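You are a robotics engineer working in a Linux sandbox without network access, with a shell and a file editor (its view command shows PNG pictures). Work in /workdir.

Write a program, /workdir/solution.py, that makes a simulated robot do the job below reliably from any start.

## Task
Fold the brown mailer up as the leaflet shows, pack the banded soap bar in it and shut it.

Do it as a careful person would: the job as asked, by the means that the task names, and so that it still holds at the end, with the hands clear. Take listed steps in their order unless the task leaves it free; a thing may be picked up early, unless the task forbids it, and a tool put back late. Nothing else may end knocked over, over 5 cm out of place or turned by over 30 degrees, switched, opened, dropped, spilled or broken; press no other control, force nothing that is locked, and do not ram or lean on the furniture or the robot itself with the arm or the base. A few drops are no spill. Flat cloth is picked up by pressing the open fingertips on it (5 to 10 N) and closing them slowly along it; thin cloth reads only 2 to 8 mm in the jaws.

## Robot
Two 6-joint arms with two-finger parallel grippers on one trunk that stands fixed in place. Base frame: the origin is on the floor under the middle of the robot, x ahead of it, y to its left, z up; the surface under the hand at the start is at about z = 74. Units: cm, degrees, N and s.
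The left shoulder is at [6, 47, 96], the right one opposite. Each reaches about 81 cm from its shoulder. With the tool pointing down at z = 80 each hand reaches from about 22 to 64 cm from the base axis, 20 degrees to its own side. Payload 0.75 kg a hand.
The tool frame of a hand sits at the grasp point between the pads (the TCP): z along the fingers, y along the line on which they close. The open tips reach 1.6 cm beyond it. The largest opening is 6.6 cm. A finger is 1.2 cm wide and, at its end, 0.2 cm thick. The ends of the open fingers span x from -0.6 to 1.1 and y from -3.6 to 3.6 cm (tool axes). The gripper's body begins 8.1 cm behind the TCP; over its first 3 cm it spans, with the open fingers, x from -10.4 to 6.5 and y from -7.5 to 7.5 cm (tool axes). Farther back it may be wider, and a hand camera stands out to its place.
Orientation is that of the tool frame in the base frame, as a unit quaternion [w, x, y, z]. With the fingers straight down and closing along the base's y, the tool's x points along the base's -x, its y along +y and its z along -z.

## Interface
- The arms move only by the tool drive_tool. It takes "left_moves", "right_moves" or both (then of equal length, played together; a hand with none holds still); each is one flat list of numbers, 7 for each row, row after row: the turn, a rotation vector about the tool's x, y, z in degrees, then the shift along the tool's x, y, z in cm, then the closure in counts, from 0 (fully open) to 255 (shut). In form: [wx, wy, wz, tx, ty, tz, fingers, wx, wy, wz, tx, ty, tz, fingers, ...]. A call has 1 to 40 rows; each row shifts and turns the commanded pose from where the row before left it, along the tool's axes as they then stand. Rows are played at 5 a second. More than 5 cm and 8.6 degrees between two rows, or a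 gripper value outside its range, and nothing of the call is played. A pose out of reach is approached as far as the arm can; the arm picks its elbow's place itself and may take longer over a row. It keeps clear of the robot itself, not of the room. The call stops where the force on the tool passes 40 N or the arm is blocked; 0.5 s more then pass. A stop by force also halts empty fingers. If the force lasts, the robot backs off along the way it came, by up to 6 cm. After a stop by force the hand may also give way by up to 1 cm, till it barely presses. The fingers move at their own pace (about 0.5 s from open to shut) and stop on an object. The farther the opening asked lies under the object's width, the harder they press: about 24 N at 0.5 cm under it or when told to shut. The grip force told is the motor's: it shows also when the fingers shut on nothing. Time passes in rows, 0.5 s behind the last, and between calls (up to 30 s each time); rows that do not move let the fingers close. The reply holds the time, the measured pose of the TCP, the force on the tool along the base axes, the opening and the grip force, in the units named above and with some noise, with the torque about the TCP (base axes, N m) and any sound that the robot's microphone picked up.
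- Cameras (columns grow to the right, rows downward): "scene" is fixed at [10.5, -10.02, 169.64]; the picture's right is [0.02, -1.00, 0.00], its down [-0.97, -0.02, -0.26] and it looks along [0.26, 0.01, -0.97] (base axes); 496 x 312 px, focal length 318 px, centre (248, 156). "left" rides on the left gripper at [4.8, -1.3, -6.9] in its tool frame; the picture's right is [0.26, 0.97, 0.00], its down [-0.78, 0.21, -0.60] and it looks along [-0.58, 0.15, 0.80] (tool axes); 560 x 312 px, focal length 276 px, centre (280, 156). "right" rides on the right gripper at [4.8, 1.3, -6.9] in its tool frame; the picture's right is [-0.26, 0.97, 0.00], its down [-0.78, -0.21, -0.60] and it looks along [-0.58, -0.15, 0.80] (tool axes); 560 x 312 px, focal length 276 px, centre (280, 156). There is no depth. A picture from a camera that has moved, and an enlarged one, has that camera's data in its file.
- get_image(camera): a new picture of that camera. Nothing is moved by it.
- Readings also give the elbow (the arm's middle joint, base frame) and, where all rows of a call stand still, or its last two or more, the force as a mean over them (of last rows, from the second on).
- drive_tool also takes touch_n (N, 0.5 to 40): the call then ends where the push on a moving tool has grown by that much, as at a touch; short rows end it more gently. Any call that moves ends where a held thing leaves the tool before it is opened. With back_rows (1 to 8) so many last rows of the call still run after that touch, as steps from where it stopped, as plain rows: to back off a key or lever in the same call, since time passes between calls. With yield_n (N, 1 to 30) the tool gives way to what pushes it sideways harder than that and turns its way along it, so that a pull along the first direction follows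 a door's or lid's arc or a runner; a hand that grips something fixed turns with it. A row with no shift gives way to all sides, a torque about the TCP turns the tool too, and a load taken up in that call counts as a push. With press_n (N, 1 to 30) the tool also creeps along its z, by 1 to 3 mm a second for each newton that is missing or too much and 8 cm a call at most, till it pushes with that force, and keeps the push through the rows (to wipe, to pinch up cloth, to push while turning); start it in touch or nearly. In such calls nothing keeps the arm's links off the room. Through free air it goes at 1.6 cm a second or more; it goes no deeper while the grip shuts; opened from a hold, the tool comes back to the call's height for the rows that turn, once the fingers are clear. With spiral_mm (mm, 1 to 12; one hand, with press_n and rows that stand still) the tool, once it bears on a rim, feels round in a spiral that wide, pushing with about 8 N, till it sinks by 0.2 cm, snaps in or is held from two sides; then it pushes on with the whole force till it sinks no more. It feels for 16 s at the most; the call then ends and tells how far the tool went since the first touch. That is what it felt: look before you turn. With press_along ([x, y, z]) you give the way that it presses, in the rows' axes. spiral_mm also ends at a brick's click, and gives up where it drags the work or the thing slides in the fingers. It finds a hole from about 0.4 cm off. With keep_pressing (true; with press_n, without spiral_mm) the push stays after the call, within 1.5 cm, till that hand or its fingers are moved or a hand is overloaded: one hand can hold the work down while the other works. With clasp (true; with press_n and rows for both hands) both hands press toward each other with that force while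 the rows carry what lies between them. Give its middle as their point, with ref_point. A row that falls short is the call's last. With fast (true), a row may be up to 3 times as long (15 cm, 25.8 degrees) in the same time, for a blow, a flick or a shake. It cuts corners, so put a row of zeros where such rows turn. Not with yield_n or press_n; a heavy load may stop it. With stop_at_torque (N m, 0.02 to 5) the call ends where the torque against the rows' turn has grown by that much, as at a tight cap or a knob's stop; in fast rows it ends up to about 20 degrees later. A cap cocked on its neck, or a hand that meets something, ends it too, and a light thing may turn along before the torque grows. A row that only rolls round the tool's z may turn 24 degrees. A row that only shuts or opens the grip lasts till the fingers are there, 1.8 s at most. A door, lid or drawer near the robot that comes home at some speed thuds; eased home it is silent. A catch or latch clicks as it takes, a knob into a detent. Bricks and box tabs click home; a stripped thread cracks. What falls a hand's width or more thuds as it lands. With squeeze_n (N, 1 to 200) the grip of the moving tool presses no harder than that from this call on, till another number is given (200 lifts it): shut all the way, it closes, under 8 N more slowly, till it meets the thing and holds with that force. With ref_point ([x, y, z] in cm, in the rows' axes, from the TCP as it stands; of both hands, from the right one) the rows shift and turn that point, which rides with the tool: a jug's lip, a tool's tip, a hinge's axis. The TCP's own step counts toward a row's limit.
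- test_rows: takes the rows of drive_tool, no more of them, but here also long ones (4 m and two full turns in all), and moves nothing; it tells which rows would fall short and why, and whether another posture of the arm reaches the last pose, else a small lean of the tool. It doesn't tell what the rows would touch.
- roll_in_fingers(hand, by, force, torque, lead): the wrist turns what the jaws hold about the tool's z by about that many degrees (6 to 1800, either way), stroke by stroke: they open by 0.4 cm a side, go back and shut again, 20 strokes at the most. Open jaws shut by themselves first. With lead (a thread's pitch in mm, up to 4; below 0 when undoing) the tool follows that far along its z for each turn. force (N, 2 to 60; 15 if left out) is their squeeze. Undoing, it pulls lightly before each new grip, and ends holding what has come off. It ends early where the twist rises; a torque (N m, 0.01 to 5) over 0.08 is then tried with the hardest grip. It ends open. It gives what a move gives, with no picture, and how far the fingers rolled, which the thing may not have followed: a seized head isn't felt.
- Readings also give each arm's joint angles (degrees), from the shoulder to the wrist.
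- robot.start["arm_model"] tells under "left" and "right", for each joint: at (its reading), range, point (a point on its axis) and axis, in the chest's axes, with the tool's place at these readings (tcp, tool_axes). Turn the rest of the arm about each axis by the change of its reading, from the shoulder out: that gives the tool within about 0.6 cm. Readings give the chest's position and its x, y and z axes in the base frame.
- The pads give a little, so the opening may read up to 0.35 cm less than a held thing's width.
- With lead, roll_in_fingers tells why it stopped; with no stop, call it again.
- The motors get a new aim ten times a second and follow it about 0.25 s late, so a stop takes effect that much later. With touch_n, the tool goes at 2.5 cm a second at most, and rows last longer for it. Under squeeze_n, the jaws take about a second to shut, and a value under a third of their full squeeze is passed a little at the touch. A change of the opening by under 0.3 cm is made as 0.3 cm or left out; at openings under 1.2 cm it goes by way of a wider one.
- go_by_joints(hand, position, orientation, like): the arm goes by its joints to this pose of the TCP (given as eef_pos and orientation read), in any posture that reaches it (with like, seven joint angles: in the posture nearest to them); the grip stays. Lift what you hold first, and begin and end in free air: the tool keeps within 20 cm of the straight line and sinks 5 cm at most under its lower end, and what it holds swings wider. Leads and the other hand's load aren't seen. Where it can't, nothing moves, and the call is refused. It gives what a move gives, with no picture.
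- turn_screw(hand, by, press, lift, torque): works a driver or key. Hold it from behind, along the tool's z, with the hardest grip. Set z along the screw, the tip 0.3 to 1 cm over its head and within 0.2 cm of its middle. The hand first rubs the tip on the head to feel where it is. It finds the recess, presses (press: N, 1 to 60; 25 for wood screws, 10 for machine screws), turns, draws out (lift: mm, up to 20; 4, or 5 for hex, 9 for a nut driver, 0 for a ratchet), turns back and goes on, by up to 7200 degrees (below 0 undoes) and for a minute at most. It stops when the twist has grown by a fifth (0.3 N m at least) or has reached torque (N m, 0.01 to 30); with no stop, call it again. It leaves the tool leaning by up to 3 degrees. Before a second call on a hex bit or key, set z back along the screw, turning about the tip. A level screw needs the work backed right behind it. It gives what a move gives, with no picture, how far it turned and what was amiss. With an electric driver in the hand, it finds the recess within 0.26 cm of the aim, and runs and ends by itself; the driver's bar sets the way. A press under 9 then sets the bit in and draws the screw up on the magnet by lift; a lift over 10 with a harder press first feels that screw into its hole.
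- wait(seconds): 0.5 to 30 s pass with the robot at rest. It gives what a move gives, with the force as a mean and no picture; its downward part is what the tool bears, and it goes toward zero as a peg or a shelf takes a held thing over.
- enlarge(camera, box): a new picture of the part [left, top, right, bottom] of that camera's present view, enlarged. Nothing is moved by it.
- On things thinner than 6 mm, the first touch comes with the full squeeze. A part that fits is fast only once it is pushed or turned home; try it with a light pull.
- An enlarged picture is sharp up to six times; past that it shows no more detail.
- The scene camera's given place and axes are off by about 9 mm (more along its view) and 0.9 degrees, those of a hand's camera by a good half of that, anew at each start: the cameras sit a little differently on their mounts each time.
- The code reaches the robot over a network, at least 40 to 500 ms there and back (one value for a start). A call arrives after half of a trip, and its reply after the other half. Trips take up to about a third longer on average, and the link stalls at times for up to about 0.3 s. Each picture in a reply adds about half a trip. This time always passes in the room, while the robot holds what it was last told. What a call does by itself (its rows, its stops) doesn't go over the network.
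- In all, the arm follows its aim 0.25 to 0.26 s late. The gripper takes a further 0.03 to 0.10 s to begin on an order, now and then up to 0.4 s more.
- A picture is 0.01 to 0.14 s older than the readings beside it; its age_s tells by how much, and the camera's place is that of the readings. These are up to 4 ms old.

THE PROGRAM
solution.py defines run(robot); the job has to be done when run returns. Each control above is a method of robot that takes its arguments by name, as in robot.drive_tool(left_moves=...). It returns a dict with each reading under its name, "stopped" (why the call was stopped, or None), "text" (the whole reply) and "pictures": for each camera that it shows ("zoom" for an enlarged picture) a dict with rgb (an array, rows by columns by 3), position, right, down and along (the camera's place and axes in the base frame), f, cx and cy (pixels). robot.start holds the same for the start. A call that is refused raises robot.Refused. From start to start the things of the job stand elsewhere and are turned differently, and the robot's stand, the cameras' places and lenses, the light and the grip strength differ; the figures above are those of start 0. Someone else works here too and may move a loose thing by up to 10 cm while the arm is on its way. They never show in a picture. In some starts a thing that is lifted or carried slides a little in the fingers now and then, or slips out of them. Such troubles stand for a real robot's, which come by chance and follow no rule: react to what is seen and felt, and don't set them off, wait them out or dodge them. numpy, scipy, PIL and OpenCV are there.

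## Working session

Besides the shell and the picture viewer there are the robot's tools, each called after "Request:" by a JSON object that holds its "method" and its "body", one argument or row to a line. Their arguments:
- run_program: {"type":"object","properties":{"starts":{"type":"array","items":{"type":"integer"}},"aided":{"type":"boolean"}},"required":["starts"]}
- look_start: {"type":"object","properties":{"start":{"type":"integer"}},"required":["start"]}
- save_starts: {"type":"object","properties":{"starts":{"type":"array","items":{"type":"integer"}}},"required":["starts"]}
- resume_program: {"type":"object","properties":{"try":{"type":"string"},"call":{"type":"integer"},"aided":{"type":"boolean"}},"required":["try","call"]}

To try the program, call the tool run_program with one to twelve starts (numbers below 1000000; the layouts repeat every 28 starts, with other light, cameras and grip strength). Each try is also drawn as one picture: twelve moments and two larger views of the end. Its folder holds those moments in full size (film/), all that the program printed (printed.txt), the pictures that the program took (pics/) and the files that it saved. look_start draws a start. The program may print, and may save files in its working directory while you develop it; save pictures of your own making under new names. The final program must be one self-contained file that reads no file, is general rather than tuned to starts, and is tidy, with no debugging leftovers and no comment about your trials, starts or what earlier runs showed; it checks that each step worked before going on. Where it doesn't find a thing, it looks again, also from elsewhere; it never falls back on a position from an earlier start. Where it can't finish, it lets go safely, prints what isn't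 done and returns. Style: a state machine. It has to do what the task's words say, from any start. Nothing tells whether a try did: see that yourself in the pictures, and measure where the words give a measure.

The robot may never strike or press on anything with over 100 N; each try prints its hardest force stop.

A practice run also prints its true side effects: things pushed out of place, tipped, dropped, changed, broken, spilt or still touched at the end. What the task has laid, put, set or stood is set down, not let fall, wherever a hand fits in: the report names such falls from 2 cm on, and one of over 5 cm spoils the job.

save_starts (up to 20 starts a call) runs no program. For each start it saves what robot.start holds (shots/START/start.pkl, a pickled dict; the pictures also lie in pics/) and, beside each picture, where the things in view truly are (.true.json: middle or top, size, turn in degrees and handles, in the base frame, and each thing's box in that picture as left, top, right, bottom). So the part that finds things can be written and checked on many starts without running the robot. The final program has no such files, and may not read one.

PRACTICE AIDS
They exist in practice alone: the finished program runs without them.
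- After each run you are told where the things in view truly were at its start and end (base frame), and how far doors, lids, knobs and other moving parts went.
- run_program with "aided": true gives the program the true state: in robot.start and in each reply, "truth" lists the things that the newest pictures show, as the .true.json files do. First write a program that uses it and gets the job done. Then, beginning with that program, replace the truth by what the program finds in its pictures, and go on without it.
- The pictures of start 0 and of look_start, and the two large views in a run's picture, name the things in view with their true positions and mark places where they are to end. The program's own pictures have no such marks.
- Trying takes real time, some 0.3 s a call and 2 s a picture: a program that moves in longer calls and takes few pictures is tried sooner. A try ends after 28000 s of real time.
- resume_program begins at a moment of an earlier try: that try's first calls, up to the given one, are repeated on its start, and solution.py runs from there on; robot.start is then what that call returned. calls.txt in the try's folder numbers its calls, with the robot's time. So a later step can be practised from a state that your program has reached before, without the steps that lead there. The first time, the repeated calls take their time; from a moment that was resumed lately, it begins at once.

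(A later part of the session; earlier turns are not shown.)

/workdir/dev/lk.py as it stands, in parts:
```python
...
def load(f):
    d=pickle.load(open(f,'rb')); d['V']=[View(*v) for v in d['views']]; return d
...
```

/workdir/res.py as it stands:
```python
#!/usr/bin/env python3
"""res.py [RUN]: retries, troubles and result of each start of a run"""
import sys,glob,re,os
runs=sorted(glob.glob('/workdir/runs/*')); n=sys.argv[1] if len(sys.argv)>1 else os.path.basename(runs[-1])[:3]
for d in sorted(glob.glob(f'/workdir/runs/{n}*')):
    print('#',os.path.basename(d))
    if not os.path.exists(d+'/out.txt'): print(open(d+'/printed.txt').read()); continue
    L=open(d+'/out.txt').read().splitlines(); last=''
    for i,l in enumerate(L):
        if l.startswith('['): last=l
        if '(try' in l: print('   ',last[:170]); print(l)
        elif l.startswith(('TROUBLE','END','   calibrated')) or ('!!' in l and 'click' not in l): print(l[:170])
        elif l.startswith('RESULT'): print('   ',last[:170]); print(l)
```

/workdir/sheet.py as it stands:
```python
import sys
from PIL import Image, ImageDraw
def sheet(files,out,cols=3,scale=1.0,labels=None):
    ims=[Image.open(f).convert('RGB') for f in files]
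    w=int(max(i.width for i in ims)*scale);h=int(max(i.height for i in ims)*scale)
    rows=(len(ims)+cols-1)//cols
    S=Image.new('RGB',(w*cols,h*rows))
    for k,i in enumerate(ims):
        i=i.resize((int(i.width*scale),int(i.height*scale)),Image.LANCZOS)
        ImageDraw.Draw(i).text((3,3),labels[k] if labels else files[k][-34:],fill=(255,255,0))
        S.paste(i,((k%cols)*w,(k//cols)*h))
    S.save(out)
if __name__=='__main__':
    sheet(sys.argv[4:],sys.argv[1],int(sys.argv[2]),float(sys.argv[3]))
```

Request:
{"method": "run_program", "body": {
  "starts": [1,9,11,3,7,13],
  "aided": true
}}

```text
start 1: the program ran to its end; ended at 791 s after 413 calls; force stops 5, the hardest at 58 N; side effects: none; picture: runs/081_start1/film.png
truly, at the start (base frame, cm): brown mailer middle [34.5, -7.9, 74.1], turned -114.0 degrees; banded soap bar middle [37.9, -27.6, 75.5], turned -24.0 degrees; brown mailer inside top [34.9, -8.1, 74.3], turned -114.0 degrees; guest soap middle [38.8, -37.0, 76.7], turned -88.0 degrees; guest soap middle [44.8, -37.0, 76.7], turned -93.0 degrees; brown mailer front wall middle [27.3, -4.8, 74.1], turned to 0.0 degrees (shut 90.0, open 0.0); brown mailer left front ear middle [31.7, 5.0, 74.1], turned to -0.0 degrees (shut 90.0, open 0.0); guest soap middle [32.8, -37.0, 76.7], turned -92.0 degrees; brown mailer left outer wall middle [39.1, 2.7, 74.1], turned to -0.0 degrees (shut 90.0, open 0.0); brown mailer left wall top middle [40.4, 5.5, 74.1], turned to -0.0 degrees (shut 90.0, open 0.0); guest soap middle [26.8, -37.0, 76.7], turned -87.0 degrees; washcloth middle [34.1, -57.7, 76.0], its own corners [[35.4, -57.5, 74.5], [42.8, -65.9, 74.5], [22.0, -57.0, 74.5], [34.5, -43.8, 74.6]], 40% lying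 open; brown mailer left inner wall middle [41.6, 8.3, 74.1], turned to -0.0 degrees (shut 90.0, open 0.0); brown mailer right front ear middle [23.1, -14.7, 74.1], turned to -0.0 degrees (shut 90.0, open 0.0); brown mailer back wall middle [41.7, -11.1, 74.1], turned to -0.0 degrees (shut 90.0, open 0.0); brown mailer left back ear middle [45.9, -1.2, 74.1], turned to 0.0 degrees (shut 90.0, open 0.0)
truly, at the end (base frame, cm): brown mailer middle [33.2, -0.1, 74.2], turned -84.0 degrees; banded soap bar middle [37.9, -27.6, 75.5], turned -24.0 degrees; brown mailer inside top [33.6, -0.1, 74.4], turned -84.0 degrees; brown mailer right front ear middle [28.4, -11.4, 76.6], turned to -0.8 degrees (shut 90.0, open 0.0); brown mailer left front ear middle [26.2, 10.0, 76.6], turned to -0.8 degrees (shut 90.0, open 0.0); brown mailer left inner wall middle [31.4, 17.5, 74.2], turned to -0.0 degrees (shut 90.0, open 0.0); brown mailer left lid wing middle [42.5, 10.6, 81.5], turned to -0.3 degrees (shut 90.0, open 0.0); brown mailer left wall top middle [31.7, 14.5, 74.2], turned to 0.0 degrees (shut 90.0, open 0.0); brown mailer right inner wall middle [35.0, -17.7, 74.3], turned to 0.0 degrees (shut 90.0, open 0.0); brown mailer right wall top middle [34.7, -14.7, 74.2], turned to 0.8 degrees (shut 90.0, open 0.0); brown mailer left outer wall middle [32.1, 11.4, 74.2], turned to 0.1 degrees (shut 90.0, open 0.0); brown mailer right outer wall middle [34.4, -11.6, 74.2], turned to 0.0 degrees (shut 90.0, open 0.0); brown mailer right lid wing middle [44.6, -8.7, 81.5], turned to -4.7 degrees (shut 90.0, open 0.0); brown mailer tuck flap middle [43.5, 0.9, 88.8], turned to 1.0 degrees (shut 90.0, open 0.0); brown mailer left back ear middle [39.7, 11.3, 75.2], turned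 to -4.7 degrees (shut 90.0, open 0.0); guest soap middle [26.8, -37.0, 76.7], turned -87.0 degrees
truly, parts that move: brown mailer front wall turns from 90 (shut) to 0 (open) degrees: 0 at the start, 0 to 138.2 on the way, 74 at the end; brown mailer left front ear turns from 90 (shut) to 0 (open) degrees: -0 at the start, -7.1 to 0.1 on the way, -0.8 at the end; brown mailer left outer wall turns from 90 (shut) to 0 (open) degrees: -0 at the start, -0 to 0.7 on the way, 0.1 at the end; brown mailer left wall top turns from 90 (shut) to 0 (open) degrees: -0 at the start, -0 to 0.1 on the way, 0 at the end; brown mailer left inner wall turns from 90 (shut) to 0 (open) degrees: -0 at the start, -0 to -0 on the way, -0 at the end; brown mailer right front ear turns from 90 (shut) to 0 (open) degrees: -0 at the start, -7.1 to -0 on the way, -0.8 at the end; brown mailer back wall turns from 90 (shut) to 0 (open) degrees: -0 at the start, -0 to 155.2 on the way, 21.3 at the end; brown mailer left back ear turns from 90 (shut) to 0 (open) degrees: 0 at the start, -54.3 to 0.1 on the way, -4.7 at the end
lift the front wall: a pose was out of reach
fold the left ears in: the mailer has been moved
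fold the left ears in: stopped in row 3 (left hand): the force on the tool passed its limit at 42 N (the readings are from after the stop); the commanded pose is now the measured one
fold the left ears in: stopped in row 3 (left hand): the force on the tool passed its limit at 40 N (the readings are from after the stop); the commanded pose is now the measured one
while backing off: stopped in row 3 (left hand): the force on the tool passed its limit at 55 N (the readings are from after the stop); the commanded pose is now the measured one
fold the left ears in: stopped in row 3 (left hand): the force on the tool passed its limit at 46 N (the readings are from after the stop); the commanded pose is now the measured one
while backing off: stopped in row 3 (left hand): the force on the tool passed its limit at 58 N (the readings are from after the stop); the commanded pose is now the measured one

start 9: the program ran to its end; ended at 1250 s after 674 calls; force stops 3, the hardest at 40 N; side effects: none; picture: runs/081_start9/film.png
truly, at the start (base frame, cm): brown mailer middle [33.7, 0.8, 74.1], turned -55.0 degrees; banded soap bar middle [41.2, -26.3, 75.5], turned -168.0 degrees; brown mailer inside top [34.0, 1.0, 74.3], turned -55.0 degrees; guest soap middle [44.8, -37.0, 76.7], turned -93.0 degrees; guest soap middle [38.8, -37.0, 76.7], turned -88.0 degrees; guest soap middle [32.8, -37.0, 76.7], turned -92.0 degrees; brown mailer right inner wall middle [43.8, -13.7, 74.1], turned to -0.0 degrees (shut 90.0, open 0.0); guest soap middle [26.8, -37.0, 76.7], turned -87.0 degrees; brown mailer back wall middle [40.2, 5.3, 74.1], turned to -0.0 degrees (shut 90.0, open 0.0); brown mailer left back ear middle [34.0, 14.1, 74.1], turned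 to 0.0 degrees (shut 90.0, open 0.0); brown mailer left outer wall middle [27.1, 10.4, 74.1], turned to -0.0 degrees (shut 90.0, open 0.0); brown mailer right wall top middle [42.1, -11.3, 74.1], turned to -0.0 degrees (shut 90.0, open 0.0); brown mailer left wall top middle [25.3, 12.9, 74.1], turned to -0.0 degrees (shut 90.0, open 0.0); brown mailer lid middle [46.6, 9.7, 74.1], turned to -0.0 degrees (shut 90.0, open 0.0); brown mailer left lid wing middle [41.1, 17.7, 74.1], turned to 0.0 degrees (shut 90.0, open 0.0); brown mailer front wall middle [27.2, -3.7, 74.1], turned to 0.0 degrees (shut 90.0, open 0.0)
truly, at the end (base frame, cm): brown mailer middle [36.3, -0.3, 74.1], turned -76.0 degrees; banded soap bar middle [41.2, -26.3, 75.5], turned -168.0 degrees; brown mailer inside top [36.7, -0.2, 74.3], turned -76.0 degrees; brown mailer left lid wing middle [38.4, 9.8, 84.7], turned to 42.5 degrees (shut 90.0, open 0.0); brown mailer left wall top middle [33.2, 11.5, 78.9], turned to 30.6 degrees (shut 90.0, open 0.0); brown mailer left inner wall middle [33.9, 9.1, 80.0], turned to 78.9 degrees (shut 90.0, open 0.0); brown mailer right front ear middle [35.1, -9.6, 77.1], turned to 83.2 degrees (shut 90.0, open 0.0); brown mailer left outer wall middle [33.7, 9.9, 76.4], turned to 52.8 degrees (shut 90.0, open 0.0); brown mailer right lid wing middle [44.5, -8.2, 84.7], turned to 0.0 degrees (shut 90.0, open 0.0); brown mailer left front ear middle [30.8, 7.3, 77.1], turned to 86.0 degrees (shut 90.0, open 0.0); brown mailer tuck flap middle [42.4, 1.3, 92.0], turned to 0.9 degrees (shut 90.0, open 0.0); brown mailer left back ear middle [37.2, 9.0, 77.0], turned to 82.4 degrees (shut 90.0, open 0.0); brown mailer right inner wall middle [40.7, -17.4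, 74.4], turned to 1.1 degrees (shut 90.0, open 0.0); brown mailer lid middle [42.0, 1.2, 84.6], turned to 2.4 degrees (shut 90.0, open 0.0); brown mailer right wall top middle [40.0, -14.5, 74.2], turned to 1.0 degrees (shut 90.0, open 0.0); brown mailer right outer wall middle [39.2, -11.5, 74.2], turned to 0.8 degrees (shut 90.0, open 0.0)
truly, parts that move: brown mailer right inner wall turns from 90 (shut) to 0 (open) degrees: -0 at the start, -0 to 1.5 on the way, 1.1 at the end; brown mailer back wall turns from 90 (shut) to 0 (open) degrees: -0 at the start, -0.4 to 154.1 on the way, 84.6 at the end; brown mailer left back ear turns from 90 (shut) to 0 (open) degrees: 0 at the start, -50.7 to 140.1 on the way, 82.4 at the end; brown mailer left outer wall turns from 90 (shut) to 0 (open) degrees: -0 at the start, -0 to 90.5 on the way, 52.8 at the end; brown mailer right wall top turns from 90 (shut) to 0 (open) degrees: -0 at the start, -0 to 1.7 on the way, 1 at the end; brown mailer left wall top turns from 90 (shut) to 0 (open) degrees: -0 at the start, -0.2 to 55.9 on the way, 30.6 at the end; brown mailer lid turns from 90 (shut) to 0 (open) degrees: -0 at the start, -0.3 to 17 on the way, 2.4 at the end; brown mailer left lid wing turns from 90 (shut) to 0 (open) degrees: 0 at the start, 0 to 70.5 on the way, 42.5 at the end
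raise the back wall: stopped in row 5 (left hand): the force on the tool passed its limit at 40 N (the readings are from after the stop); the commanded pose is now the measured one
raise the back wall: stopped in row 3 (left hand): the force on the tool passed its limit at 40 N (the readings are from after the stop); the commanded pose is now the measured one
raise the back wall: stopped in row 5 (left hand): the force on the tool passed its limit at 40 N (the readings are from after the stop); the commanded pose is now the measured one
roll the left wall in: the left tab did not click
roll the left wall in: the left tab did not click
roll the left wall in: the left tab did not click
roll the left wall in: the left tab did not click

start 11: the program ran to its end; ended at 261 s after 156 calls; force stops 4, the hardest at 40 N; side effects: none; picture: runs/081_start11/film.png
truly, at the start (base frame, cm): brown mailer middle [35.5, -3.7, 74.1], turned -120.0 degrees; banded soap bar middle [39.2, -31.0, 75.5], turned 34.0 degrees; brown mailer inside top [35.8, -3.9, 74.3], turned -120.0 degrees; brown mailer left front ear middle [34.1, 9.4, 74.1], turned to -0.0 degrees (shut 90.0, open 0.0); brown mailer left outer wall middle [41.3, 6.3, 74.1], turned to -0.0 degrees (shut 90.0, open 0.0); brown mailer front wall middle [28.7, 0.2, 74.1], turned to 0.0 degrees (shut 90.0, open 0.0); brown mailer left wall top middle [42.8, 9.0, 74.1], turned to -0.0 degrees (shut 90.0, open 0.0); brown mailer left inner wall middle [44.3, 11.6, 74.1], turned to -0.0 degrees (shut 90.0, open 0.0); brown mailer left back ear middle [47.6, 1.7, 74.1], turned to 0.0 degrees (shut 90.0, open 0.0); brown mailer back wall middle [42.3, -7.7, 74.1], turned to -0.0 degrees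 (shut 90.0, open 0.0); brown mailer right front ear middle [23.4, -9.1, 74.1], turned to -0.0 degrees (shut 90.0, open 0.0); brown mailer right outer wall middle [29.7, -13.8, 74.1], turned to -0.0 degrees (shut 90.0, open 0.0); brown mailer right back ear middle [36.8, -16.9, 74.1], turned to 0.0 degrees (shut 90.0, open 0.0); brown mailer left lid wing middle [53.9, -3.2, 74.1], turned to 0.0 degrees (shut 90.0, open 0.0); brown mailer right inner wall middle [26.6, -19.0, 74.1], turned to -0.0 degrees (shut 90.0, open 0.0); brown mailer right wall top middle [28.1, -16.4, 74.1], turned to -0.0 degrees (shut 90.0, open 0.0)
truly, at the end (base frame, cm): brown mailer middle [35.8, -3.3, 74.2], turned -92.0 degrees; banded soap bar middle [39.2, -31.0, 75.5], turned 34.0 degrees; brown mailer inside top [36.2, -3.3, 74.3], turned -92.0 degrees; brown mailer right front ear middle [27.7, -13.8, 74.2], turned to 0.1 degrees (shut 90.0, open 0.0); brown mailer right wall top middle [35.3, -18.0, 74.2], turned to 0.3 degrees (shut 90.0, open 0.0); brown mailer right inner wall middle [35.3, -21.0, 74.2], turned to 0.0 degrees (shut 90.0, open 0.0); brown mailer right outer wall middle [35.5, -14.9, 74.2], turned to 0.0 degrees (shut 90.0, open 0.0); brown mailer left inner wall middle [36.4, 14.4, 74.2], turned to 0.1 degrees (shut 90.0, open 0.0); brown mailer left wall top middle [36.3, 11.4, 74.2], turned to 0.2 degrees (shut 90.0, open 0.0); brown mailer left front ear middle [28.4, 7.7, 74.2], turned to 0.0 degrees (shut 90.0, open 0.0); brown mailer left outer wall middle [36.2, 8.3, 74.1], turned to -0.0 degrees (shut 90.0, open 0.0); brown mailer front wall middle [28.0, -3.1, 74.2], turned to 0.0 degrees (shut 90.0, open 0.0); brown mailer right back ear middle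 [43.2, -14.3, 74.2], turned to 0.1 degrees (shut 90.0, open 0.0); brown mailer left back ear middle [43.9, 7.2, 74.2], turned to 0.0 degrees (shut 90.0, open 0.0); guest soap middle [26.8, -42.0, 76.7], turned -87.0 degrees; guest soap middle [32.8, -42.0, 76.7], turned -92.0 degrees
truly, parts that move: brown mailer left front ear turns from 90 (shut) to 0 (open) degrees: -0 at the start, -0 to 0.1 on the way, 0 at the end; brown mailer left outer wall turns from 90 (shut) to 0 (open) degrees: -0 at the start, -0 to -0 on the way, -0 at the end; brown mailer front wall turns from 90 (shut) to 0 (open) degrees: 0 at the start, 0 to 0 on the way, 0 at the end; brown mailer left wall top turns from 90 (shut) to 0 (open) degrees: -0 at the start, -0 to 0.3 on the way, 0.2 at the end; brown mailer left inner wall turns from 90 (shut) to 0 (open) degrees: -0 at the start, -0 to 0.2 on the way, 0.1 at the end; brown mailer left back ear turns from 90 (shut) to 0 (open) degrees: 0 at the start, 0 to 0 on the way, 0 at the end; brown mailer back wall turns from 90 (shut) to 0 (open) degrees: -0 at the start, -0 to -0 on the way, -0 at the end; brown mailer right front ear turns from 90 (shut) to 0 (open) degrees: -0 at the start, -0 to 0.1 on the way, 0.1 at the end
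lift the front wall: stopped in row 15 (right hand): the force on the tool passed its limit at 40 N (the readings are from after the stop); the commanded pose is now the measured one
lift the front wall: stopped in row 12 (right hand): the force on the tool passed its limit at 40 N (the readings are from after the stop); the commanded pose is now the measured one
lift the front wall: stopped in row 13 (right hand): the force on the tool passed its limit at 40 N (the readings are from after the stop); the commanded pose is now the measured one
lift the front wall: stopped in row 13 (right hand): the force on the tool passed its limit at 40 N (the readings are from after the stop); the commanded pose is now the measured one

start 3: the program ran to its end; ended at 333 s after 172 calls; force stops 0; side effects: none; picture: runs/081_start3/film.png
truly, at the start (base frame, cm): brown mailer middle [32.3, 0.9, 74.1], turned -122.0 degrees; banded soap bar middle [32.6, -26.7, 75.5], turned -7.0 degrees; brown mailer inside top [32.6, 0.7, 74.3], turned -122.0 degrees; brown mailer left front ear middle [31.4, 14.1, 74.1], turned to -0.0 degrees (shut 90.0, open 0.0); brown mailer left outer wall middle [38.4, 10.7, 74.1], turned to -0.0 degrees (shut 90.0, open 0.0); brown mailer left wall top middle [40.1, 13.3, 74.1], turned to -0.0 degrees (shut 90.0, open 0.0); brown mailer left inner wall middle [41.7, 15.9, 74.1], turned to -0.0 degrees (shut 90.0, open 0.0); brown mailer front wall middle [25.6, 5.1, 74.1], turned to 0.0 degrees (shut 90.0, open 0.0); brown mailer left back ear middle [44.5, 5.9, 74.1], turned to 0.0 degrees (shut 90.0, open 0.0); brown mailer back wall middle [39.0, -3.3, 74.1], turned to -0.0 degrees (shut 90.0, open 0.0); brown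 mailer left lid wing middle [50.7, 0.8, 74.1], turned to 0.0 degrees (shut 90.0, open 0.0); brown mailer right front ear middle [20.0, -4.1, 74.1], turned to -0.0 degrees (shut 90.0, open 0.0); brown mailer right outer wall middle [26.1, -8.9, 74.1], turned to -0.0 degrees (shut 90.0, open 0.0); brown mailer lid middle [45.5, -7.4, 74.1], turned to -0.0 degrees (shut 90.0, open 0.0); brown mailer right back ear middle [33.2, -12.3, 74.1], turned to 0.0 degrees (shut 90.0, open 0.0); brown mailer right inner wall middle [22.9, -14.1, 74.1], turned to -0.0 degrees (shut 90.0, open 0.0)
truly, at the end (base frame, cm): brown mailer middle [32.3, 0.9, 74.1], turned -122.0 degrees; banded soap bar middle [32.6, -26.7, 75.5], turned -7.0 degrees; brown mailer inside top [32.6, 0.7, 74.3], turned -122.0 degrees; brown mailer left front ear middle [31.4, 14.1, 74.1], turned to -0.0 degrees (shut 90.0, open 0.0); brown mailer right inner wall middle [22.9, -14.1, 74.1], turned to -0.0 degrees (shut 90.0, open 0.0); brown mailer right wall top middle [24.5, -11.5, 74.1], turned to -0.0 degrees (shut 90.0, open 0.0); brown mailer right back ear middle [33.2, -12.3, 74.1], turned to 0.0 degrees (shut 90.0, open 0.0); brown mailer right outer wall middle [26.1, -8.9, 74.1], turned to -0.0 degrees (shut 90.0, open 0.0); brown mailer left wall top middle [40.1, 13.3, 74.1], turned to -0.0 degrees (shut 90.0, open 0.0); brown mailer left outer wall middle [38.4, 10.7, 74.1], turned to -0.0 degrees (shut 90.0, open 0.0); brown mailer right lid wing middle [40.4, -15.6, 74.1], turned to 0.0 degrees (shut 90.0, open 0.0); brown mailer left inner wall middle [41.7, 15.9, 74.1], turned to -0.0 degrees (shut 90.0, open 0.0); brown mailer front wall middle [25.6, 5.1, 74.1], turned to 0.0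 degrees (shut 90.0, open 0.0); guest soap middle [26.8, -37.0, 76.7], turned -87.0 degrees; guest soap middle [32.8, -37.0, 76.7], turned -92.0 degrees; brown mailer right front ear middle [20.0, -4.1, 74.1], turned to -0.0 degrees (shut 90.0, open 0.0)
truly, parts that move: brown mailer left front ear turns from 90 (shut) to 0 (open) degrees: -0 at the start, -0 to -0 on the way, -0 at the end; brown mailer left outer wall turns from 90 (shut) to 0 (open) degrees: -0 at the start, -0 to -0 on the way, -0 at the end; brown mailer left wall top turns from 90 (shut) to 0 (open) degrees: -0 at the start, -0 to -0 on the way, -0 at the end; brown mailer left inner wall turns from 90 (shut) to 0 (open) degrees: -0 at the start, -0 to -0 on the way, -0 at the end; brown mailer front wall turns from 90 (shut) to 0 (open) degrees: 0 at the start, 0 to 0 on the way, 0 at the end; brown mailer left back ear turns from 90 (shut) to 0 (open) degrees: 0 at the start, 0 to 0 on the way, 0 at the end; brown mailer back wall turns from 90 (shut) to 0 (open) degrees: -0 at the start, -0 to -0 on the way, -0 at the end; brown mailer left lid wing turns from 90 (shut) to 0 (open) degrees: 0 at the start, 0 to 0 on the way, 0 at the end
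find the flat mailer: the blank has been moved
find the flat mailer: the blank has been moved
find the flat mailer: the blank has been moved
find the flat mailer: the blank has been moved

start 7: the program ran to its end; ended at 1206 s after 592 calls; force stops 2, the hardest at 40 N; side effects: none; picture: runs/081_start7/film.png
truly, at the start (base frame, cm): brown mailer middle [26.8, -5.1, 74.1], turned -92.0 degrees; banded soap bar middle [35.8, -32.7, 75.5], turned 170.0 degrees; brown mailer inside top [27.2, -5.1, 74.3], turned -92.0 degrees; brown mailer left outer wall middle [27.1, 6.5, 74.1], turned to -0.0 degrees (shut 90.0, open 0.0); brown mailer back wall middle [34.7, -5.3, 74.1], turned to -0.0 degrees (shut 90.0, open 0.0); brown mailer left back ear middle [34.9, 5.4, 74.1], turned to 0.0 degrees (shut 90.0, open 0.0); brown mailer left wall top middle [27.2, 9.6, 74.1], turned to -0.0 degrees (shut 90.0, open 0.0); brown mailer front wall middle [19.0, -4.9, 74.1], turned to -0.0 degrees (shut 90.0, open 0.0); brown mailer left front ear middle [19.4, 5.9, 74.1], turned to -0.0 degrees (shut 90.0, open 0.0); brown mailer left inner wall middle [27.3, 12.6, 74.1], turned to -0.0 degrees (shut 90.0, open 0.0); brown mailer lid middle [42.5, -5.5, 74.1], turned to -0.0 degrees (shut 90.0, open 0.0); brown mailer left lid wing middle [42.8, 4.2, 74.1], turned to 0.0 degrees (shut 90.0, open 0.0); brown mailer right outer wall middle [26.5, -16.7, 74.1], turned to -0.0 degrees (shut 90.0, open 0.0); brown mailer right back ear middle [34.3, -16.0, 74.1], turned to 0.0 degrees (shut 90.0, open 0.0); guest soap middle [44.8, -42.0, 76.7], turned -93.0 degrees; guest soap middle [38.8, -42.0, 76.7], turned -88.0 degrees
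truly, at the end (base frame, cm): brown mailer middle [35.0, -3.8, 74.2], turned -84.0 degrees; banded soap bar middle [35.8, -32.7, 75.5], turned 170.0 degrees; brown mailer inside top [35.4, -3.7, 74.3], turned -84.0 degrees; brown mailer right front ear middle [30.5, -15.0, 76.7], turned to -0.7 degrees (shut 90.0, open 0.0); brown mailer right lid wing middle [44.7, -12.4, 84.1], turned to 1.2 degrees (shut 90.0, open 0.0); brown mailer left lid wing middle [42.6, 6.8, 84.1], turned to 0.8 degrees (shut 90.0, open 0.0); brown mailer left inner wall middle [33.1, 13.8, 74.2], turned to -0.1 degrees (shut 90.0, open 0.0); brown mailer left front ear middle [28.2, 6.3, 76.7], turned to -0.7 degrees (shut 90.0, open 0.0); brown mailer right wall top middle [36.6, -18.4, 74.2], turned to 0.6 degrees (shut 90.0, open 0.0); brown mailer right outer wall middle [36.2, -15.3, 74.2], turned to -0.0 degrees (shut 90.0, open 0.0); brown mailer right inner wall middle [36.9, -21.3, 74.2], turned to -0.3 degrees (shut 90.0, open 0.0); brown mailer left wall top middle [33.4, 10.8, 74.2], turned to -0.1 degrees (shut 90.0, open 0.0); brown mailer front wall middle [29.4, -4.4, 76.8], turned to 79.8 degrees (shut 90.0, open 0.0); brown mailer tuck flap middle [45.9, -2.6, 91.0], turned to 1.1 degrees (shut 90.0, open 0.0); brown mailer right back ear middle [42.2, -13.8, 76.6], turned to -1.0 degrees (shut 90.0, open 0.0); brown mailer lid middle [43.6, -2.8, 84.0], turned to 2.9 degrees (shut 90.0, open 0.0)
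truly, parts that move: brown mailer left outer wall turns from 90 (shut) to 0 (open) degrees: -0 at the start, -0.2 to 1.4 on the way, 0.1 at the end; brown mailer back wall turns from 90 (shut) to 0 (open) degrees: -0 at the start, -0 to 137.8 on the way, 68.9 at the end; brown mailer left back ear turns from 90 (shut) to 0 (open) degrees: 0 at the start, -1 to 0.5 on the way, -1 at the end; brown mailer left wall top turns from 90 (shut) to 0 (open) degrees: -0 at the start, -0.3 to 0.4 on the way, -0.1 at the end; brown mailer front wall turns from 90 (shut) to 0 (open) degrees: -0 at the start, -0 to 138.2 on the way, 79.8 at the end; brown mailer left front ear turns from 90 (shut) to 0 (open) degrees: -0 at the start, -7.3 to -0 on the way, -0.7 at the end; brown mailer left inner wall turns from 90 (shut) to 0 (open) degrees: -0 at the start, -0.4 to 0.4 on the way, -0.1 at the end; brown mailer lid turns from 90 (shut) to 0 (open) degrees: -0 at the start, -0 to 16 on the way, 2.9 at the end
lift the front wall: stopped in row 3 (right hand): the force on the tool passed its limit at 40 N (the readings are from after the stop); the commanded pose is now the measured one
fold the front wall up: stopped in row 9 (right hand): the force on the tool passed its limit at 40 N (the readings are from after the stop); the commanded pose is now the measured one
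crease the back wall: the left hand does not reach [48.7  1.9 93.9]
crease the back wall: the left hand does not reach [49.4  2.1 93.5]
crease the back wall: the left hand does not reach [50.3  2.4 92.9]
crease the back wall: the left hand does not reach [50.   2.3 93.2]

start 13: the program ran to its end; ended at 1378 s after 685 calls; force stops 0; side effects: none; picture: runs/081_start13/film.png
truly, at the start (base frame, cm): brown mailer middle [38.1, 3.2, 74.1], turned -74.0 degrees; banded soap bar middle [32.0, -28.3, 75.5], turned -173.0 degrees; brown mailer inside top [38.5, 3.3, 74.3], turned -74.0 degrees; guest soap middle [44.8, -37.0, 76.7], turned -93.0 degrees; guest soap middle [38.8, -37.0, 76.7], turned -88.0 degrees; guest soap middle [32.8, -37.0, 76.7], turned -92.0 degrees; brown mailer right inner wall middle [43.1, -13.8, 74.1], turned to -0.0 degrees (shut 90.0, open 0.0); brown mailer right wall top middle [42.3, -10.9, 74.1], turned to -0.0 degrees (shut 90.0, open 0.0); guest soap middle [26.8, -37.0, 76.7], turned -87.0 degrees; brown mailer right outer wall middle [41.4, -8.0, 74.1], turned to -0.0 degrees (shut 90.0, open 0.0); brown mailer right front ear middle [33.7, -9.3, 74.1], turned to -0.0 degrees (shut 90.0, open 0.0); brown mailer left front ear middle [27.7, 11.3, 74.1], turned to -0.0 degrees (shut 90.0, open 0.0); brown mailer front wall middle [30.6, 0.9, 74.1], turned to 0.0 degrees (shut 90.0, open 0.0); brown mailer right back ear middle [48.6, -5.0, 74.1], turned to 0.0 degrees (shut 90.0, open 0.0); brown mailer left outer wall middle [34.9, 14.3, 74.1], turned to -0.0 degrees (shut 90.0, open 0.0); brown mailer left wall top middle [34.0, 17.2, 74.1], turned to -0.0 degrees (shut 90.0, open 0.0)
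truly, at the end (base frame, cm): brown mailer middle [33.4, -1.8, 74.1], turned -93.0 degrees; brown mailer right wall top middle [32.9, -10.3, 79.7], turned to 80.7 degrees (shut 90.0, open 0.0); brown mailer left wall top middle [33.8, 6.7, 79.6], turned to 94.3 degrees (shut 90.0, open 0.0); brown mailer right outer wall middle [32.9, -10.7, 76.9], turned to 89.6 degrees (shut 90.0, open 0.0); brown mailer right lid wing middle [33.0, -9.4, 77.4], turned to 93.6 degrees (shut 90.0, open 0.0); brown mailer right inner wall middle [32.9, -9.9, 77.1], turned to 98.4 degrees (shut 90.0, open 0.0); brown mailer left outer wall middle [33.8, 7.0, 76.9], turned to 89.5 degrees (shut 90.0, open 0.0); brown mailer left lid wing middle [33.9, 5.8, 77.4], turned to 93.0 degrees (shut 90.0, open 0.0); brown mailer left inner wall middle [33.8, 6.3, 76.9], turned to 85.0 degrees (shut 90.0, open 0.0); brown mailer lid middle [33.4, -1.8, 79.4], turned to 91.5 degrees (shut 90.0, open 0.0); guest soap middle [26.8, -37.0, 76.7], turned -87.0 degrees; brown mailer front wall middle [28.2, -1.5, 76.9], turned to 89.3 degrees (shut 90.0, open 0.0); brown mailer tuck flap middle [28.5, -1.6, 76.8], turned to 88.0 degrees (shut 90.0, open 0.0); guest soap middle [32.8, -37.0, 76.7], turned -92.0 degrees; brown mailer back wall middle [38.5, -2.1, 76.9], turned to 91.2 degrees (shut 90.0, open 0.0); guest soap middle [38.8, -37.0, 76.7], turned -88.0 degrees
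truly, parts that move: brown mailer right inner wall turns from 90 (shut) to 0 (open) degrees: -0 at the start, -0 to 111.2 on the way, 98.4 at the end; brown mailer right wall top turns from 90 (shut) to 0 (open) degrees: -0 at the start, -0 to 98.3 on the way, 80.7 at the end; brown mailer right outer wall turns from 90 (shut) to 0 (open) degrees: -0 at the start, -0.1 to 90.5 on the way, 89.6 at the end; brown mailer right front ear turns from 90 (shut) to 0 (open) degrees: -0 at the start, -8.2 to 153.5 on the way, 89.4 at the end; brown mailer left front ear turns from 90 (shut) to 0 (open) degrees: -0 at the start, -8.2 to 150.9 on the way, 89.4 at the end; brown mailer front wall turns from 90 (shut) to 0 (open) degrees: 0 at the start, 0 to 138.6 on the way, 89.3 at the end; brown mailer right back ear turns from 90 (shut) to 0 (open) degrees: 0 at the start, -39.6 to 133.2 on the way, 89.5 at the end; brown mailer left outer wall turns from 90 (shut) to 0 (open) degrees: -0 at the start, -0 to 90.5 on the way, 89.5 at the end
```

```bash
cd /workdir; ./res.py; ls -d --full-time -l runs/081* | awk '{print $7,$9}'
```

```text
# 081_start1
   calibrated [ 34.34  -8.04 -24.01] 0.14 [-0.02  0.03 -0.38  1.18  0.33  0.  ] [ 0.23 -0.06  0.24 -1.48  0.37 -4.21]
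   !! 236.5 {'right hand out of reach, approached as far as the arm can': 'row 13 (row 13: the arm would meet the other arm; short by 0.4 cm and 0.0 degrees)'}
TROUBLE lift the front wall a pose was out of reach
TROUBLE fold the left ears in the mailer has been moved
    [17] look 517s [38.1  0.8  7.8] fit 0.83 back=34 front=54 Lbe=-10 lid=67 Rbe=-14 | off [ 0.2 -0.1 -0.2] TILT 3 
== 5 fold the left ears in (try 1)
   !! 591.8 {'stopped': 'stopped in row 3 (left hand): the force on the tool passed its limit at 42 N (the readings are from after the stop); the commanded pose is now th
TROUBLE fold the left ears in stopped in row 3 (left hand): the force on the tool passed its limit at 42 N (the readings are from after the stop); the commanded pose is n
    [20] look 612s [35.1  1.1  3.5] fit 0.89 back=22 front=73 Lbe=-3 lid=67 Rbe=-4 | off [ 0.2 -0.1 -0.5]  
== 5 fold the left ears in (try 2)
   !! 680.6 {'stopped': 'stopped in row 3 (left hand): the force on the tool passed its limit at 40 N (the readings are from after the stop); the commanded pose is now th
TROUBLE fold the left ears in stopped in row 3 (left hand): the force on the tool passed its limit at 40 N (the readings are from after the stop); the commanded pose is n
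   !! 682.3 {'stopped': 'stopped in row 3 (left hand): the force on the tool passed its limit at 55 N (the readings are from after the stop); the commanded pose is now th
    [23] look 698s [33.9 -0.5  5.4] fit 0.90 back=23 front=73 Lbe=-4 lid=65 Rbe=-5 | off [ 0.1 -0.  -0.6] TILT 1 
== 5 fold the left ears in (try 3)
   !! 769.5 {'stopped': 'stopped in row 3 (left hand): the force on the tool passed its limit at 46 N (the readings are from after the stop); the commanded pose is now th
TROUBLE fold the left ears in stopped in row 3 (left hand): the force on the tool passed its limit at 46 N (the readings are from after the stop); the commanded pose is n
   !! 771.3 {'stopped': 'stopped in row 3 (left hand): the force on the tool passed its limit at 58 N (the readings are from after the stop); the commanded pose is now th
    [26] look 787s [33.2 -0.3  5.2] fit 0.88 back=25 front=72 Lbe=-4 lid=64 Rbe=-5 | off [ 0.1 -0.  -0.8] TILT 1 
RESULT 5 791s
# 081_start11
   calibrated [ 35.34  -3.86 -30.11] 0.05 [-0.49 -0.09 -0.16  0.78  1.79 -1.22] [-0.03 -0.1   0.16 -1.3   0.24 -0.64]
   !! 127.4 {'stopped': 'stopped in row 15 (right hand): the force on the tool passed its limit at 40 N (the readings are from after the stop); the commanded pose is now 
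TROUBLE lift the front wall stopped in row 15 (right hand): the force on the tool passed its limit at 40 N (the readings are from after the stop); the commanded pose is n
    [3] look 144s [ 35.7  -3.4 -20.6] fit 0.99  | off [ 0.1 -0.   0.5]  
== 1 lift the front wall (try 1)
   !! 167.3 {'stopped': 'stopped in row 12 (right hand): the force on the tool passed its limit at 40 N (the readings are from after the stop); the commanded pose is now 
TROUBLE lift the front wall stopped in row 12 (right hand): the force on the tool passed its limit at 40 N (the readings are from after the stop); the commanded pose is n
    [5] look 183s [ 35.6  -3.6 -14. ] fit 0.99  | off [0.1 0.  0.1]  
== 1 lift the front wall (try 2)
   !! 202.5 {'stopped': 'stopped in row 13 (right hand): the force on the tool passed its limit at 40 N (the readings are from after the stop); the commanded pose is now 
TROUBLE lift the front wall stopped in row 13 (right hand): the force on the tool passed its limit at 40 N (the readings are from after the stop); the commanded pose is n
    [7] look 218s [36.1 -3.5 -7.4] fit 0.99  | off [-0.  -0.  -0.3]  
== 1 lift the front wall (try 3)
   !! 241.6 {'stopped': 'stopped in row 13 (right hand): the force on the tool passed its limit at 40 N (the readings are from after the stop); the commanded pose is now 
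TROUBLE lift the front wall stopped in row 13 (right hand): the force on the tool passed its limit at 40 N (the readings are from after the stop); the commanded pose is n
    [9] look 258s [35.7 -3.5 -2. ] fit 0.99  | off [ 0.  -0.1  0.1]  
RESULT 1 261s
# 081_start13
   calibrated [37.79  3.41 16.48] 0.05 [ 0.16 -0.06  0.02 -1.13  0.41  0.11] [-0.33 -0.15 -0.04  2.18  1.36  0.91]
    [50] look 1204s [32.8 -1.8 -2.7] fit 0.98 back=91 front=88 Lw=95 lid=83 Rw=93 tuck=91 | off [-0.   0.  -0.2]  lid-8 Lt-14 Li+14
== 18 shut the lid (try 1)
    [54] look 1263s [32.9 -1.7 -2.7] fit 0.99 back=91 front=88 Lw=94 lid=84 Rw=92 tuck=91 | off [-0.1  0.  -0.2]  lid-8 Lt-14 Li+14
== 18 shut the lid (try 2)
    [58] look 1319s [33.  -1.6 -2.7] fit 0.98 back=91 front=89 Lw=94 lid=83 Rw=92 tuck=91 | off [-0.1  0.  -0.2]  lid-8 Lt-14 Li+14
== 18 shut the lid (try 3)
    [62] look 1374s [33.  -1.6 -2.7] fit 0.99 back=91 front=88 Lw=94 lid=88 Rw=92 tuck=88 | off [-0.1  0.1 -0.2]  Lt-13 Li+14
RESULT 19 1378s
# 081_start3
TROUBLE find the flat mailer the blank has been moved
    
== 0 find the flat mailer (try 1)
TROUBLE find the flat mailer the blank has been moved
    
== 0 find the flat mailer (try 2)
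TROUBLE find the flat mailer the blank has been moved
    
== 0 find the flat mailer (try 3)
TROUBLE find the flat mailer the blank has been moved
    
RESULT 0 332s
# 081_start7
   calibrated [26.67 -5.26 -1.89] 0.06 [-0.49 -0.04  0.05  1.25  2.26  0.96] [-0.14 -0.13  0.25 -0.6  -0.65 -2.41]
   !! 181.1 {'stopped': 'stopped in row 3 (right hand): the force on the tool passed its limit at 40 N (the readings are from after the stop); the commanded pose is now t
TROUBLE lift the front wall stopped in row 3 (right hand): the force on the tool passed its limit at 40 N (the readings are from after the stop); the commanded pose is no
    [4] look 198s [35.4 -3.5 11.3] fit 0.99  | off [ 0.  -0.1 -0.8]  
== 1 lift the front wall (try 1)
   !! 424.6 {'stopped': 'stopped in row 9 (right hand): the force on the tool passed its limit at 40 N (the readings are from after the stop); the commanded pose is now t
TROUBLE fold the front wall up stopped in row 9 (right hand): the force on the tool passed its limit at 40 N (the readings are from after the stop); the commanded pose is
    [14] look 442s [35.6 -3.8 19.2] fit 0.99 front=34 | off [-0.  -0.1 -0.9]  
== 2 fold the front wall up (try 1)
TROUBLE crease the back wall the left hand does not reach [48.7  1.9 93.9]
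    [29] look 865s [34.6 -4.1  4.8] fit 0.95 back=74 front=80 Lbe=-3 Rbe=-3 | off [-0.1 -0.2 -0.3]  
== 4 crease the back wall (try 1)
TROUBLE crease the back wall the left hand does not reach [49.4  2.1 93.5]
    [34] look 988s [34.6 -3.9  5.9] fit 0.97 back=70 front=80 lid=3 | off [-0.  -0.2 -0.2]  
== 4 crease the back wall (try 2)
TROUBLE crease the back wall the left hand does not reach [50.3  2.4 92.9]
    [38] look 1081s [34.7 -3.7  6. ] fit 0.97 back=71 front=80 Rbe=-3 | off [-0.1 -0.1 -0.1]  
== 4 crease the back wall (try 3)
TROUBLE crease the back wall the left hand does not reach [50.   2.3 93.2]
    [43] look 1201s [34.8 -4.   5.9] fit 0.97 back=71 front=80 Rbe=-3 | off [-0.1 -0.1 -0.2]  
RESULT 4 1206s
# 081_start9
   calibrated [33.41  0.62 34.84] 0.05 [ 0.53 -0.   -0.61 -0.6   1.95 -0.59] [ 0.69  0.1  -0.14 -1.44  0.17  2.1 ]
   !! 287.7 {'stopped': 'stopped in row 5 (left hand): the force on the tool passed its limit at 40 N (the readings are from after the stop); the commanded pose is now th
TROUBLE raise the back wall stopped in row 5 (left hand): the force on the tool passed its limit at 40 N (the readings are from after the stop); the commanded pose is now
    [10] look 304s [35.5  0.8 11.8] fit 0.99 front=79 | off [ 0.1  0.  -0.1]  
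== 3 raise the back wall (try 1)
   !! 332.2 {'stopped': 'stopped in row 3 (left hand): the force on the tool passed its limit at 40 N (the readings are from after the stop); the commanded pose is now th
TROUBLE raise the back wall stopped in row 3 (left hand): the force on the tool passed its limit at 40 N (the readings are from after the stop); the commanded pose is now
    [12] look 349s [35.6  0.4 11.9] fit 0.99 front=79 | off [0.1 0.  0.1]  
== 3 raise the back wall (try 2)
   !! 382.2 {'stopped': 'stopped in row 5 (left hand): the force on the tool passed its limit at 40 N (the readings are from after the stop); the commanded pose is now th
TROUBLE raise the back wall stopped in row 5 (left hand): the force on the tool passed its limit at 40 N (the readings are from after the stop); the commanded pose is now
    [14] look 399s [35.7  0.2 12.1] fit 0.99 front=79 | off [0.1 0.  0.3]  
== 3 raise the back wall (try 3)
TROUBLE roll the left wall in the left tab did not click
    [43] look 926s [35.6  0.6 10.9] fit 0.92 back=71 front=79 Lbe=89 Lfe=73 Li=54 Lo=50 Lt=48 lid=4 Rbe=63 Rfe=88 | off [0.1 0.  0.1]  Lfe-13 Lbe+8 Lw-47 Lt+17 Li-14
== 8 roll the left wall in (try 1)
TROUBLE roll the left wall in the left tab did not click
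    [57] look 1032s [35.7  0.2 12.4] fit 0.88 back=83 front=79 Lbe=88 Lfe=70 Li=61 Lo=52 Lt=49 lid=4 Rbe=63 Rfe=90 | off [0.2 0.  0.5]  Lfe-16 Lbe+7 Lw-43 Lt+19 Li-16 Rfe+6
== 8 roll the left wall in (try 2)
TROUBLE roll the left wall in the left tab did not click
    [71] look 1138s [35.9 -0.1 13.6] fit 0.89 back=85 front=79 Lbe=88 Lfe=64 Li=63 Lo=52 Lt=50 lid=5 Rbe=62 Rfe=91 | off [ 0.1 -0.   0.8]  Lfe-22 Lw-43 Lt+19 Li-18 Rfe+8
== 8 roll the left wall in (try 3)
TROUBLE roll the left wall in the left tab did not click
    [85] look 1246s [36.1 -0.5 14.7] fit 0.89 back=85 front=79 Lbe=87 Lfe=58 Li=62 Lo=51 Lt=50 Rbe=63 Rfe=92 | off [ 0.1 -0.   0.9]  Lfe-28 Lbe+5 Lw-42 Lt+19 Li-17 Rfe+9
RESULT 8 1250s
04:18:31.999296157 runs/081_start1
04:10:09.191274949 runs/081_start11
04:31:41.991329477 runs/081_start13
04:10:24.327275587 runs/081_start3
04:24:30.587311281 runs/081_start7
04:30:18.631325961 runs/081_start9
```

```bash
cd /workdir; cut -c1-200 runs/081_start3/out.txt | head -8; echo; cut -c1-200 runs/081_start11/out.txt | head -14; awk '$2>100 && $2<130' runs/081_start11/calls.txt | tr '\n' ';'; echo; echo; cut -c1-190 runs/081_start7/out.txt | sed -n '6,62p' | grep -v "confirm\|!!"
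```

```text
== 0 find the flat mailer 
   survey [ 32.13  -0.52 -32.01] [ 32.5    1.37 -31.88] 0.72 10
TROUBLE find the flat mailer the blank has been moved
== 0 find the flat mailer (try 1)
   survey [ 32.13  -0.47 -31.95] [ 32.49   1.37 -31.87] 0.71 10
TROUBLE find the flat mailer the blank has been moved
== 0 find the flat mailer (try 2)
   survey [ 32.12  -0.52 -31.98] [ 32.5    1.37 -31.85] 0.7 10

== 0 find the flat mailer 
   survey [ 35.53  -3.34 -29.6 ] [ 35.5   -3.46 -29.57] 0.95 11
   survey [ 35.53  -3.34 -29.6 ] [ 35.49  -3.45 -29.56] 0.95 11
   calibrated [ 35.34  -3.86 -30.11] 0.05 [-0.49 -0.09 -0.16  0.78  1.79 -1.22] [-0.03 -0.1   0.16 -1.3   0.24 -0.64]
   frame off [-0.16 -0.16 -0.11]
[1] look 104s [ 35.4  -3.9 -30.1] fit 1.00  | off [ 0.1 -0.   0. ]  
== 1 lift the front wall 
   confirm [-0.1   0.02 -0.09] 0.82
   !! 127.4 {'stopped': 'stopped in row 15 (right hand): the force on the tool passed its limit at 40 N (the readings are from after the stop); the commanded pose is now the measured one', 'stopped in
TROUBLE lift the front wall stopped in row 15 (right hand): the force on the tool passed its limit at 40 N (the readings are from after the stop); the commanded pose is now the measured one
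  .2 trouble  | [ 0.5  3.  10. ]  
[3] look 144s [ 35.7  -3.4 -20.6] fit 0.99  | off [ 0.1 -0.   0.5]  
== 1 lift the front wall (try 1)
   confirm [-0.09  0.04 -0.17] 0.83
51 104.0 s drive_tool;52 104.2 s get_image;53 104.6 s get_image;54 104.9 s enlarge;55 107.0 s wait;56 110.5 s drive_tool;57 112.7 s drive_tool;58 114.0 s drive_tool;59 115.3 s drive_tool;60 116.6 s drive_tool;61 118.0 s drive_tool;62 119.3 s drive_tool;63 120.6 s drive_tool;64 120.8 s get_image;65 121.2 s get_image;66 121.5 s enlarge;67 123.8 s drive_tool;68 127.4 s drive_tool;69 127.7 s enlarge;

[1] look 121s [26.7 -5.3 -1.8] fit 0.99  | off [-0.  -0.   0.1]  
== 1 lift the front wall 
[2] look 161s [36.4 -1.3 10.6] fit 0.93  | off [ 0.  -0.1 -0.5]  
TROUBLE lift the front wall stopped in row 3 (right hand): the force on the tool passed its limit at 40 N (the readings are from after the stop); the commanded pose is now the measured one
  .3 trouble  | [-0.   0.4  1.5]  
[4] look 198s [35.4 -3.5 11.3] fit 0.99  | off [ 0.  -0.1 -0.8]  
== 1 lift the front wall (try 1)
[5] look 240s [36.  -1.1 13.3] fit 0.94  | off [ 0.1 -0.1 -0.8]  
[6] look 276s [36.  -1.2 13.2] fit 0.93  | off [ 0.  -0.1 -0.9]  
  .7 pried r miss [-0.2  0.  -0.6] F [-10   5  -6] gap 5.1 | [-0.1 -0.1  0.9]  front=13
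  .8 pried r miss [-0.3 -0.1 -0.4] F [-12  -2   1] gap 5.11 | [-0.1 -0.1  0.9]  front=34
  .9 pried r miss [ 1.7 -0.5 -0.2] F [-7 -4 -2] gap 4.97 | [-0.2 -0.1  0.9]  front=68
[10] look 348s [35.8 -1.3 13.3] fit 0.94 front=34 | off [ 0.1 -0.1 -0.8]  
== 2 fold the front wall up 
[11] look 378s [35.9 -1.1 14.1] fit 0.94 front=34 | off [ 0.  -0.1 -0. ]  
[12] look 410s [35.8 -1.1 16. ] fit 0.94 front=34 | off [ 0.  -0.1 -0.1]  
TROUBLE fold the front wall up stopped in row 9 (right hand): the force on the tool passed its limit at 40 N (the readings are from after the stop); the commanded pose is now the measured on
  .13 trouble  | [-0.   0.1  0.1]  front=34
[14] look 442s [35.6 -3.8 19.2] fit 0.99 front=34 | off [-0.  -0.1 -0.9]  
== 2 fold the front wall up (try 1)
[15] look 481s [35.6 -1.1 17.4] fit 0.95 front=32 | off [ 0.1 -0.  -0.7]  
[16] look 515s [35.6 -1.2 16.5] fit 0.95 front=32 | off [ 0.  -0.1 -0.6]  
[17] look 552s [35.9 -1.  16.1] fit 0.94 front=32 | off [ 0.  -0.1 -0. ]  
  .18 swept r miss [-0.5 -0.4 -0.2] F [-16 -14   6] gap 2.59 | [ 0.1 -0.   1. ]  front=138 Lfe=-7 Rfe=-7
[19] look 592s [35.9 -1.  16.9] fit 0.95 front=80 | off [-0.  -0.  -0.2]  
== 3 raise the back wall 
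[20] look 623s [35.  -0.9  5.4] fit 0.91 front=80 | off [-0.1 -0.  -0.7]  
[21] look 653s [34.9 -0.8  4. ] fit 0.91 front=80 | off [-0.1 -0.1 -0.1]  
  .22 half l miss [ 0.  -0.1  0.1] F [-1  0  1] gap 6.51 | [-0.  -0.4 -0.9]  back=26 front=80
  .23 143 l miss [ 0.1  0.2 -0. ] F [ 6 -4 -2] gap 6.5 | [-0.3 -0.3  1.1]  back=138 front=80 lid=16 Rbe=-5
[24] look 743s [34.4 -1.6  4.1] fit 0.86 back=81 front=80 | off [-0.  -0.1 -0. ]  
== 4 crease the back wall 
[25] look 774s [34.5 -0.8  3.7] fit 0.78 back=77 front=93 | off [-0.2 -0.  -0.5]  
[26] look 807s [34.6 -0.9  3.1] fit 0.88 back=75 front=80 | off [-0.  -0.1 -0.1]  
[27] look 837s [34.6 -0.9  3.2] fit 0.87 back=74 front=80 | off [-0.  -0.1  0.1]  
TROUBLE crease the back wall the left hand does not reach [48.7  1.9 93.9]
```

```bash
cd /workdir && python3 - <<'EOF'
import json,glob
for n in range(14):
    T={}
    for f in glob.glob(f'shots/{n}/pics/*.true.json')+glob.glob(f'shots/{n}/*.true.json'):
        d=json.load(open(f)); d=d if isinstance(d,list) else d.get('things',d)
        for t in d: T.setdefault(t['name'],[]).append(t)
    g=[t['centre'][:2] for t in T.get('guest soap',[])]
    m=T['brown mailer'][0]; s=T['banded soap bar'][0]
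    print(n,m['centre'][:2],m['yaw']+90,'soap',s['centre'][:2],s['yaw'],'guests',min(g) if g else None,[(k,v[0]['centre']) for k,v in T.items() if not k.startswith(('brown','banded','guest'))][:5])
EOF
python3 sheet.py /tmp/s.png 3 0.9 shots/7/pics/*scene.png shots/11/pics/*scene.png shots/3/pics/*scene.png runs/081_start7/v_003* runs/081_start11/v_002* runs/081_start7/v_013*
```

```text
0 [27.5, -4.1] 2.0 soap [35.3, -28.0] 21.0 guests [26.8, -37.0] []
1 [34.5, -7.9] -24.0 soap [37.9, -27.6] -24.0 guests [26.8, -37.0] [('washcloth', [34.1, -57.7, 76.0])]
2 [31.6, -8.0] 23.0 soap [47.4, -29.0] 5.0 guests [26.8, -37.0] []
3 [32.3, 0.9] -32.0 soap [32.6, -26.7] -7.0 guests None []
4 [33.5, -5.4] 15.0 soap [48.6, -24.6] 178.0 guests [32.8, -37.0] []
5 [32.4, -4.2] 5.0 soap [46.8, -27.5] 14.0 guests [32.8, -37.0] []
6 [36.9, -3.6] -11.0 soap [39.4, -32.4] 11.0 guests [26.8, -42.0] []
7 [26.8, -5.1] -2.0 soap [35.8, -32.7] 170.0 guests [38.8, -42.0] []
8 [34.1, -1.8] -16.0 soap [29.1, -28.4] 2.0 guests [26.8, -37.0] []
9 [33.7, 0.8] 35.0 soap [41.2, -26.3] -168.0 guests [26.8, -37.0] []
10 [32.0, 3.1] 19.0 soap [34.0, -23.9] 14.0 guests None []
11 [35.5, -3.7] -30.0 soap [39.2, -31.0] 34.0 guests None []
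12 [32.5, 1.7] -20.0 soap [37.0, -28.6] 2.0 guests [26.8, -37.0] []
13 [38.1, 3.2] 16.0 soap [32.0, -28.3] -173.0 guests [26.8, -37.0] []
```

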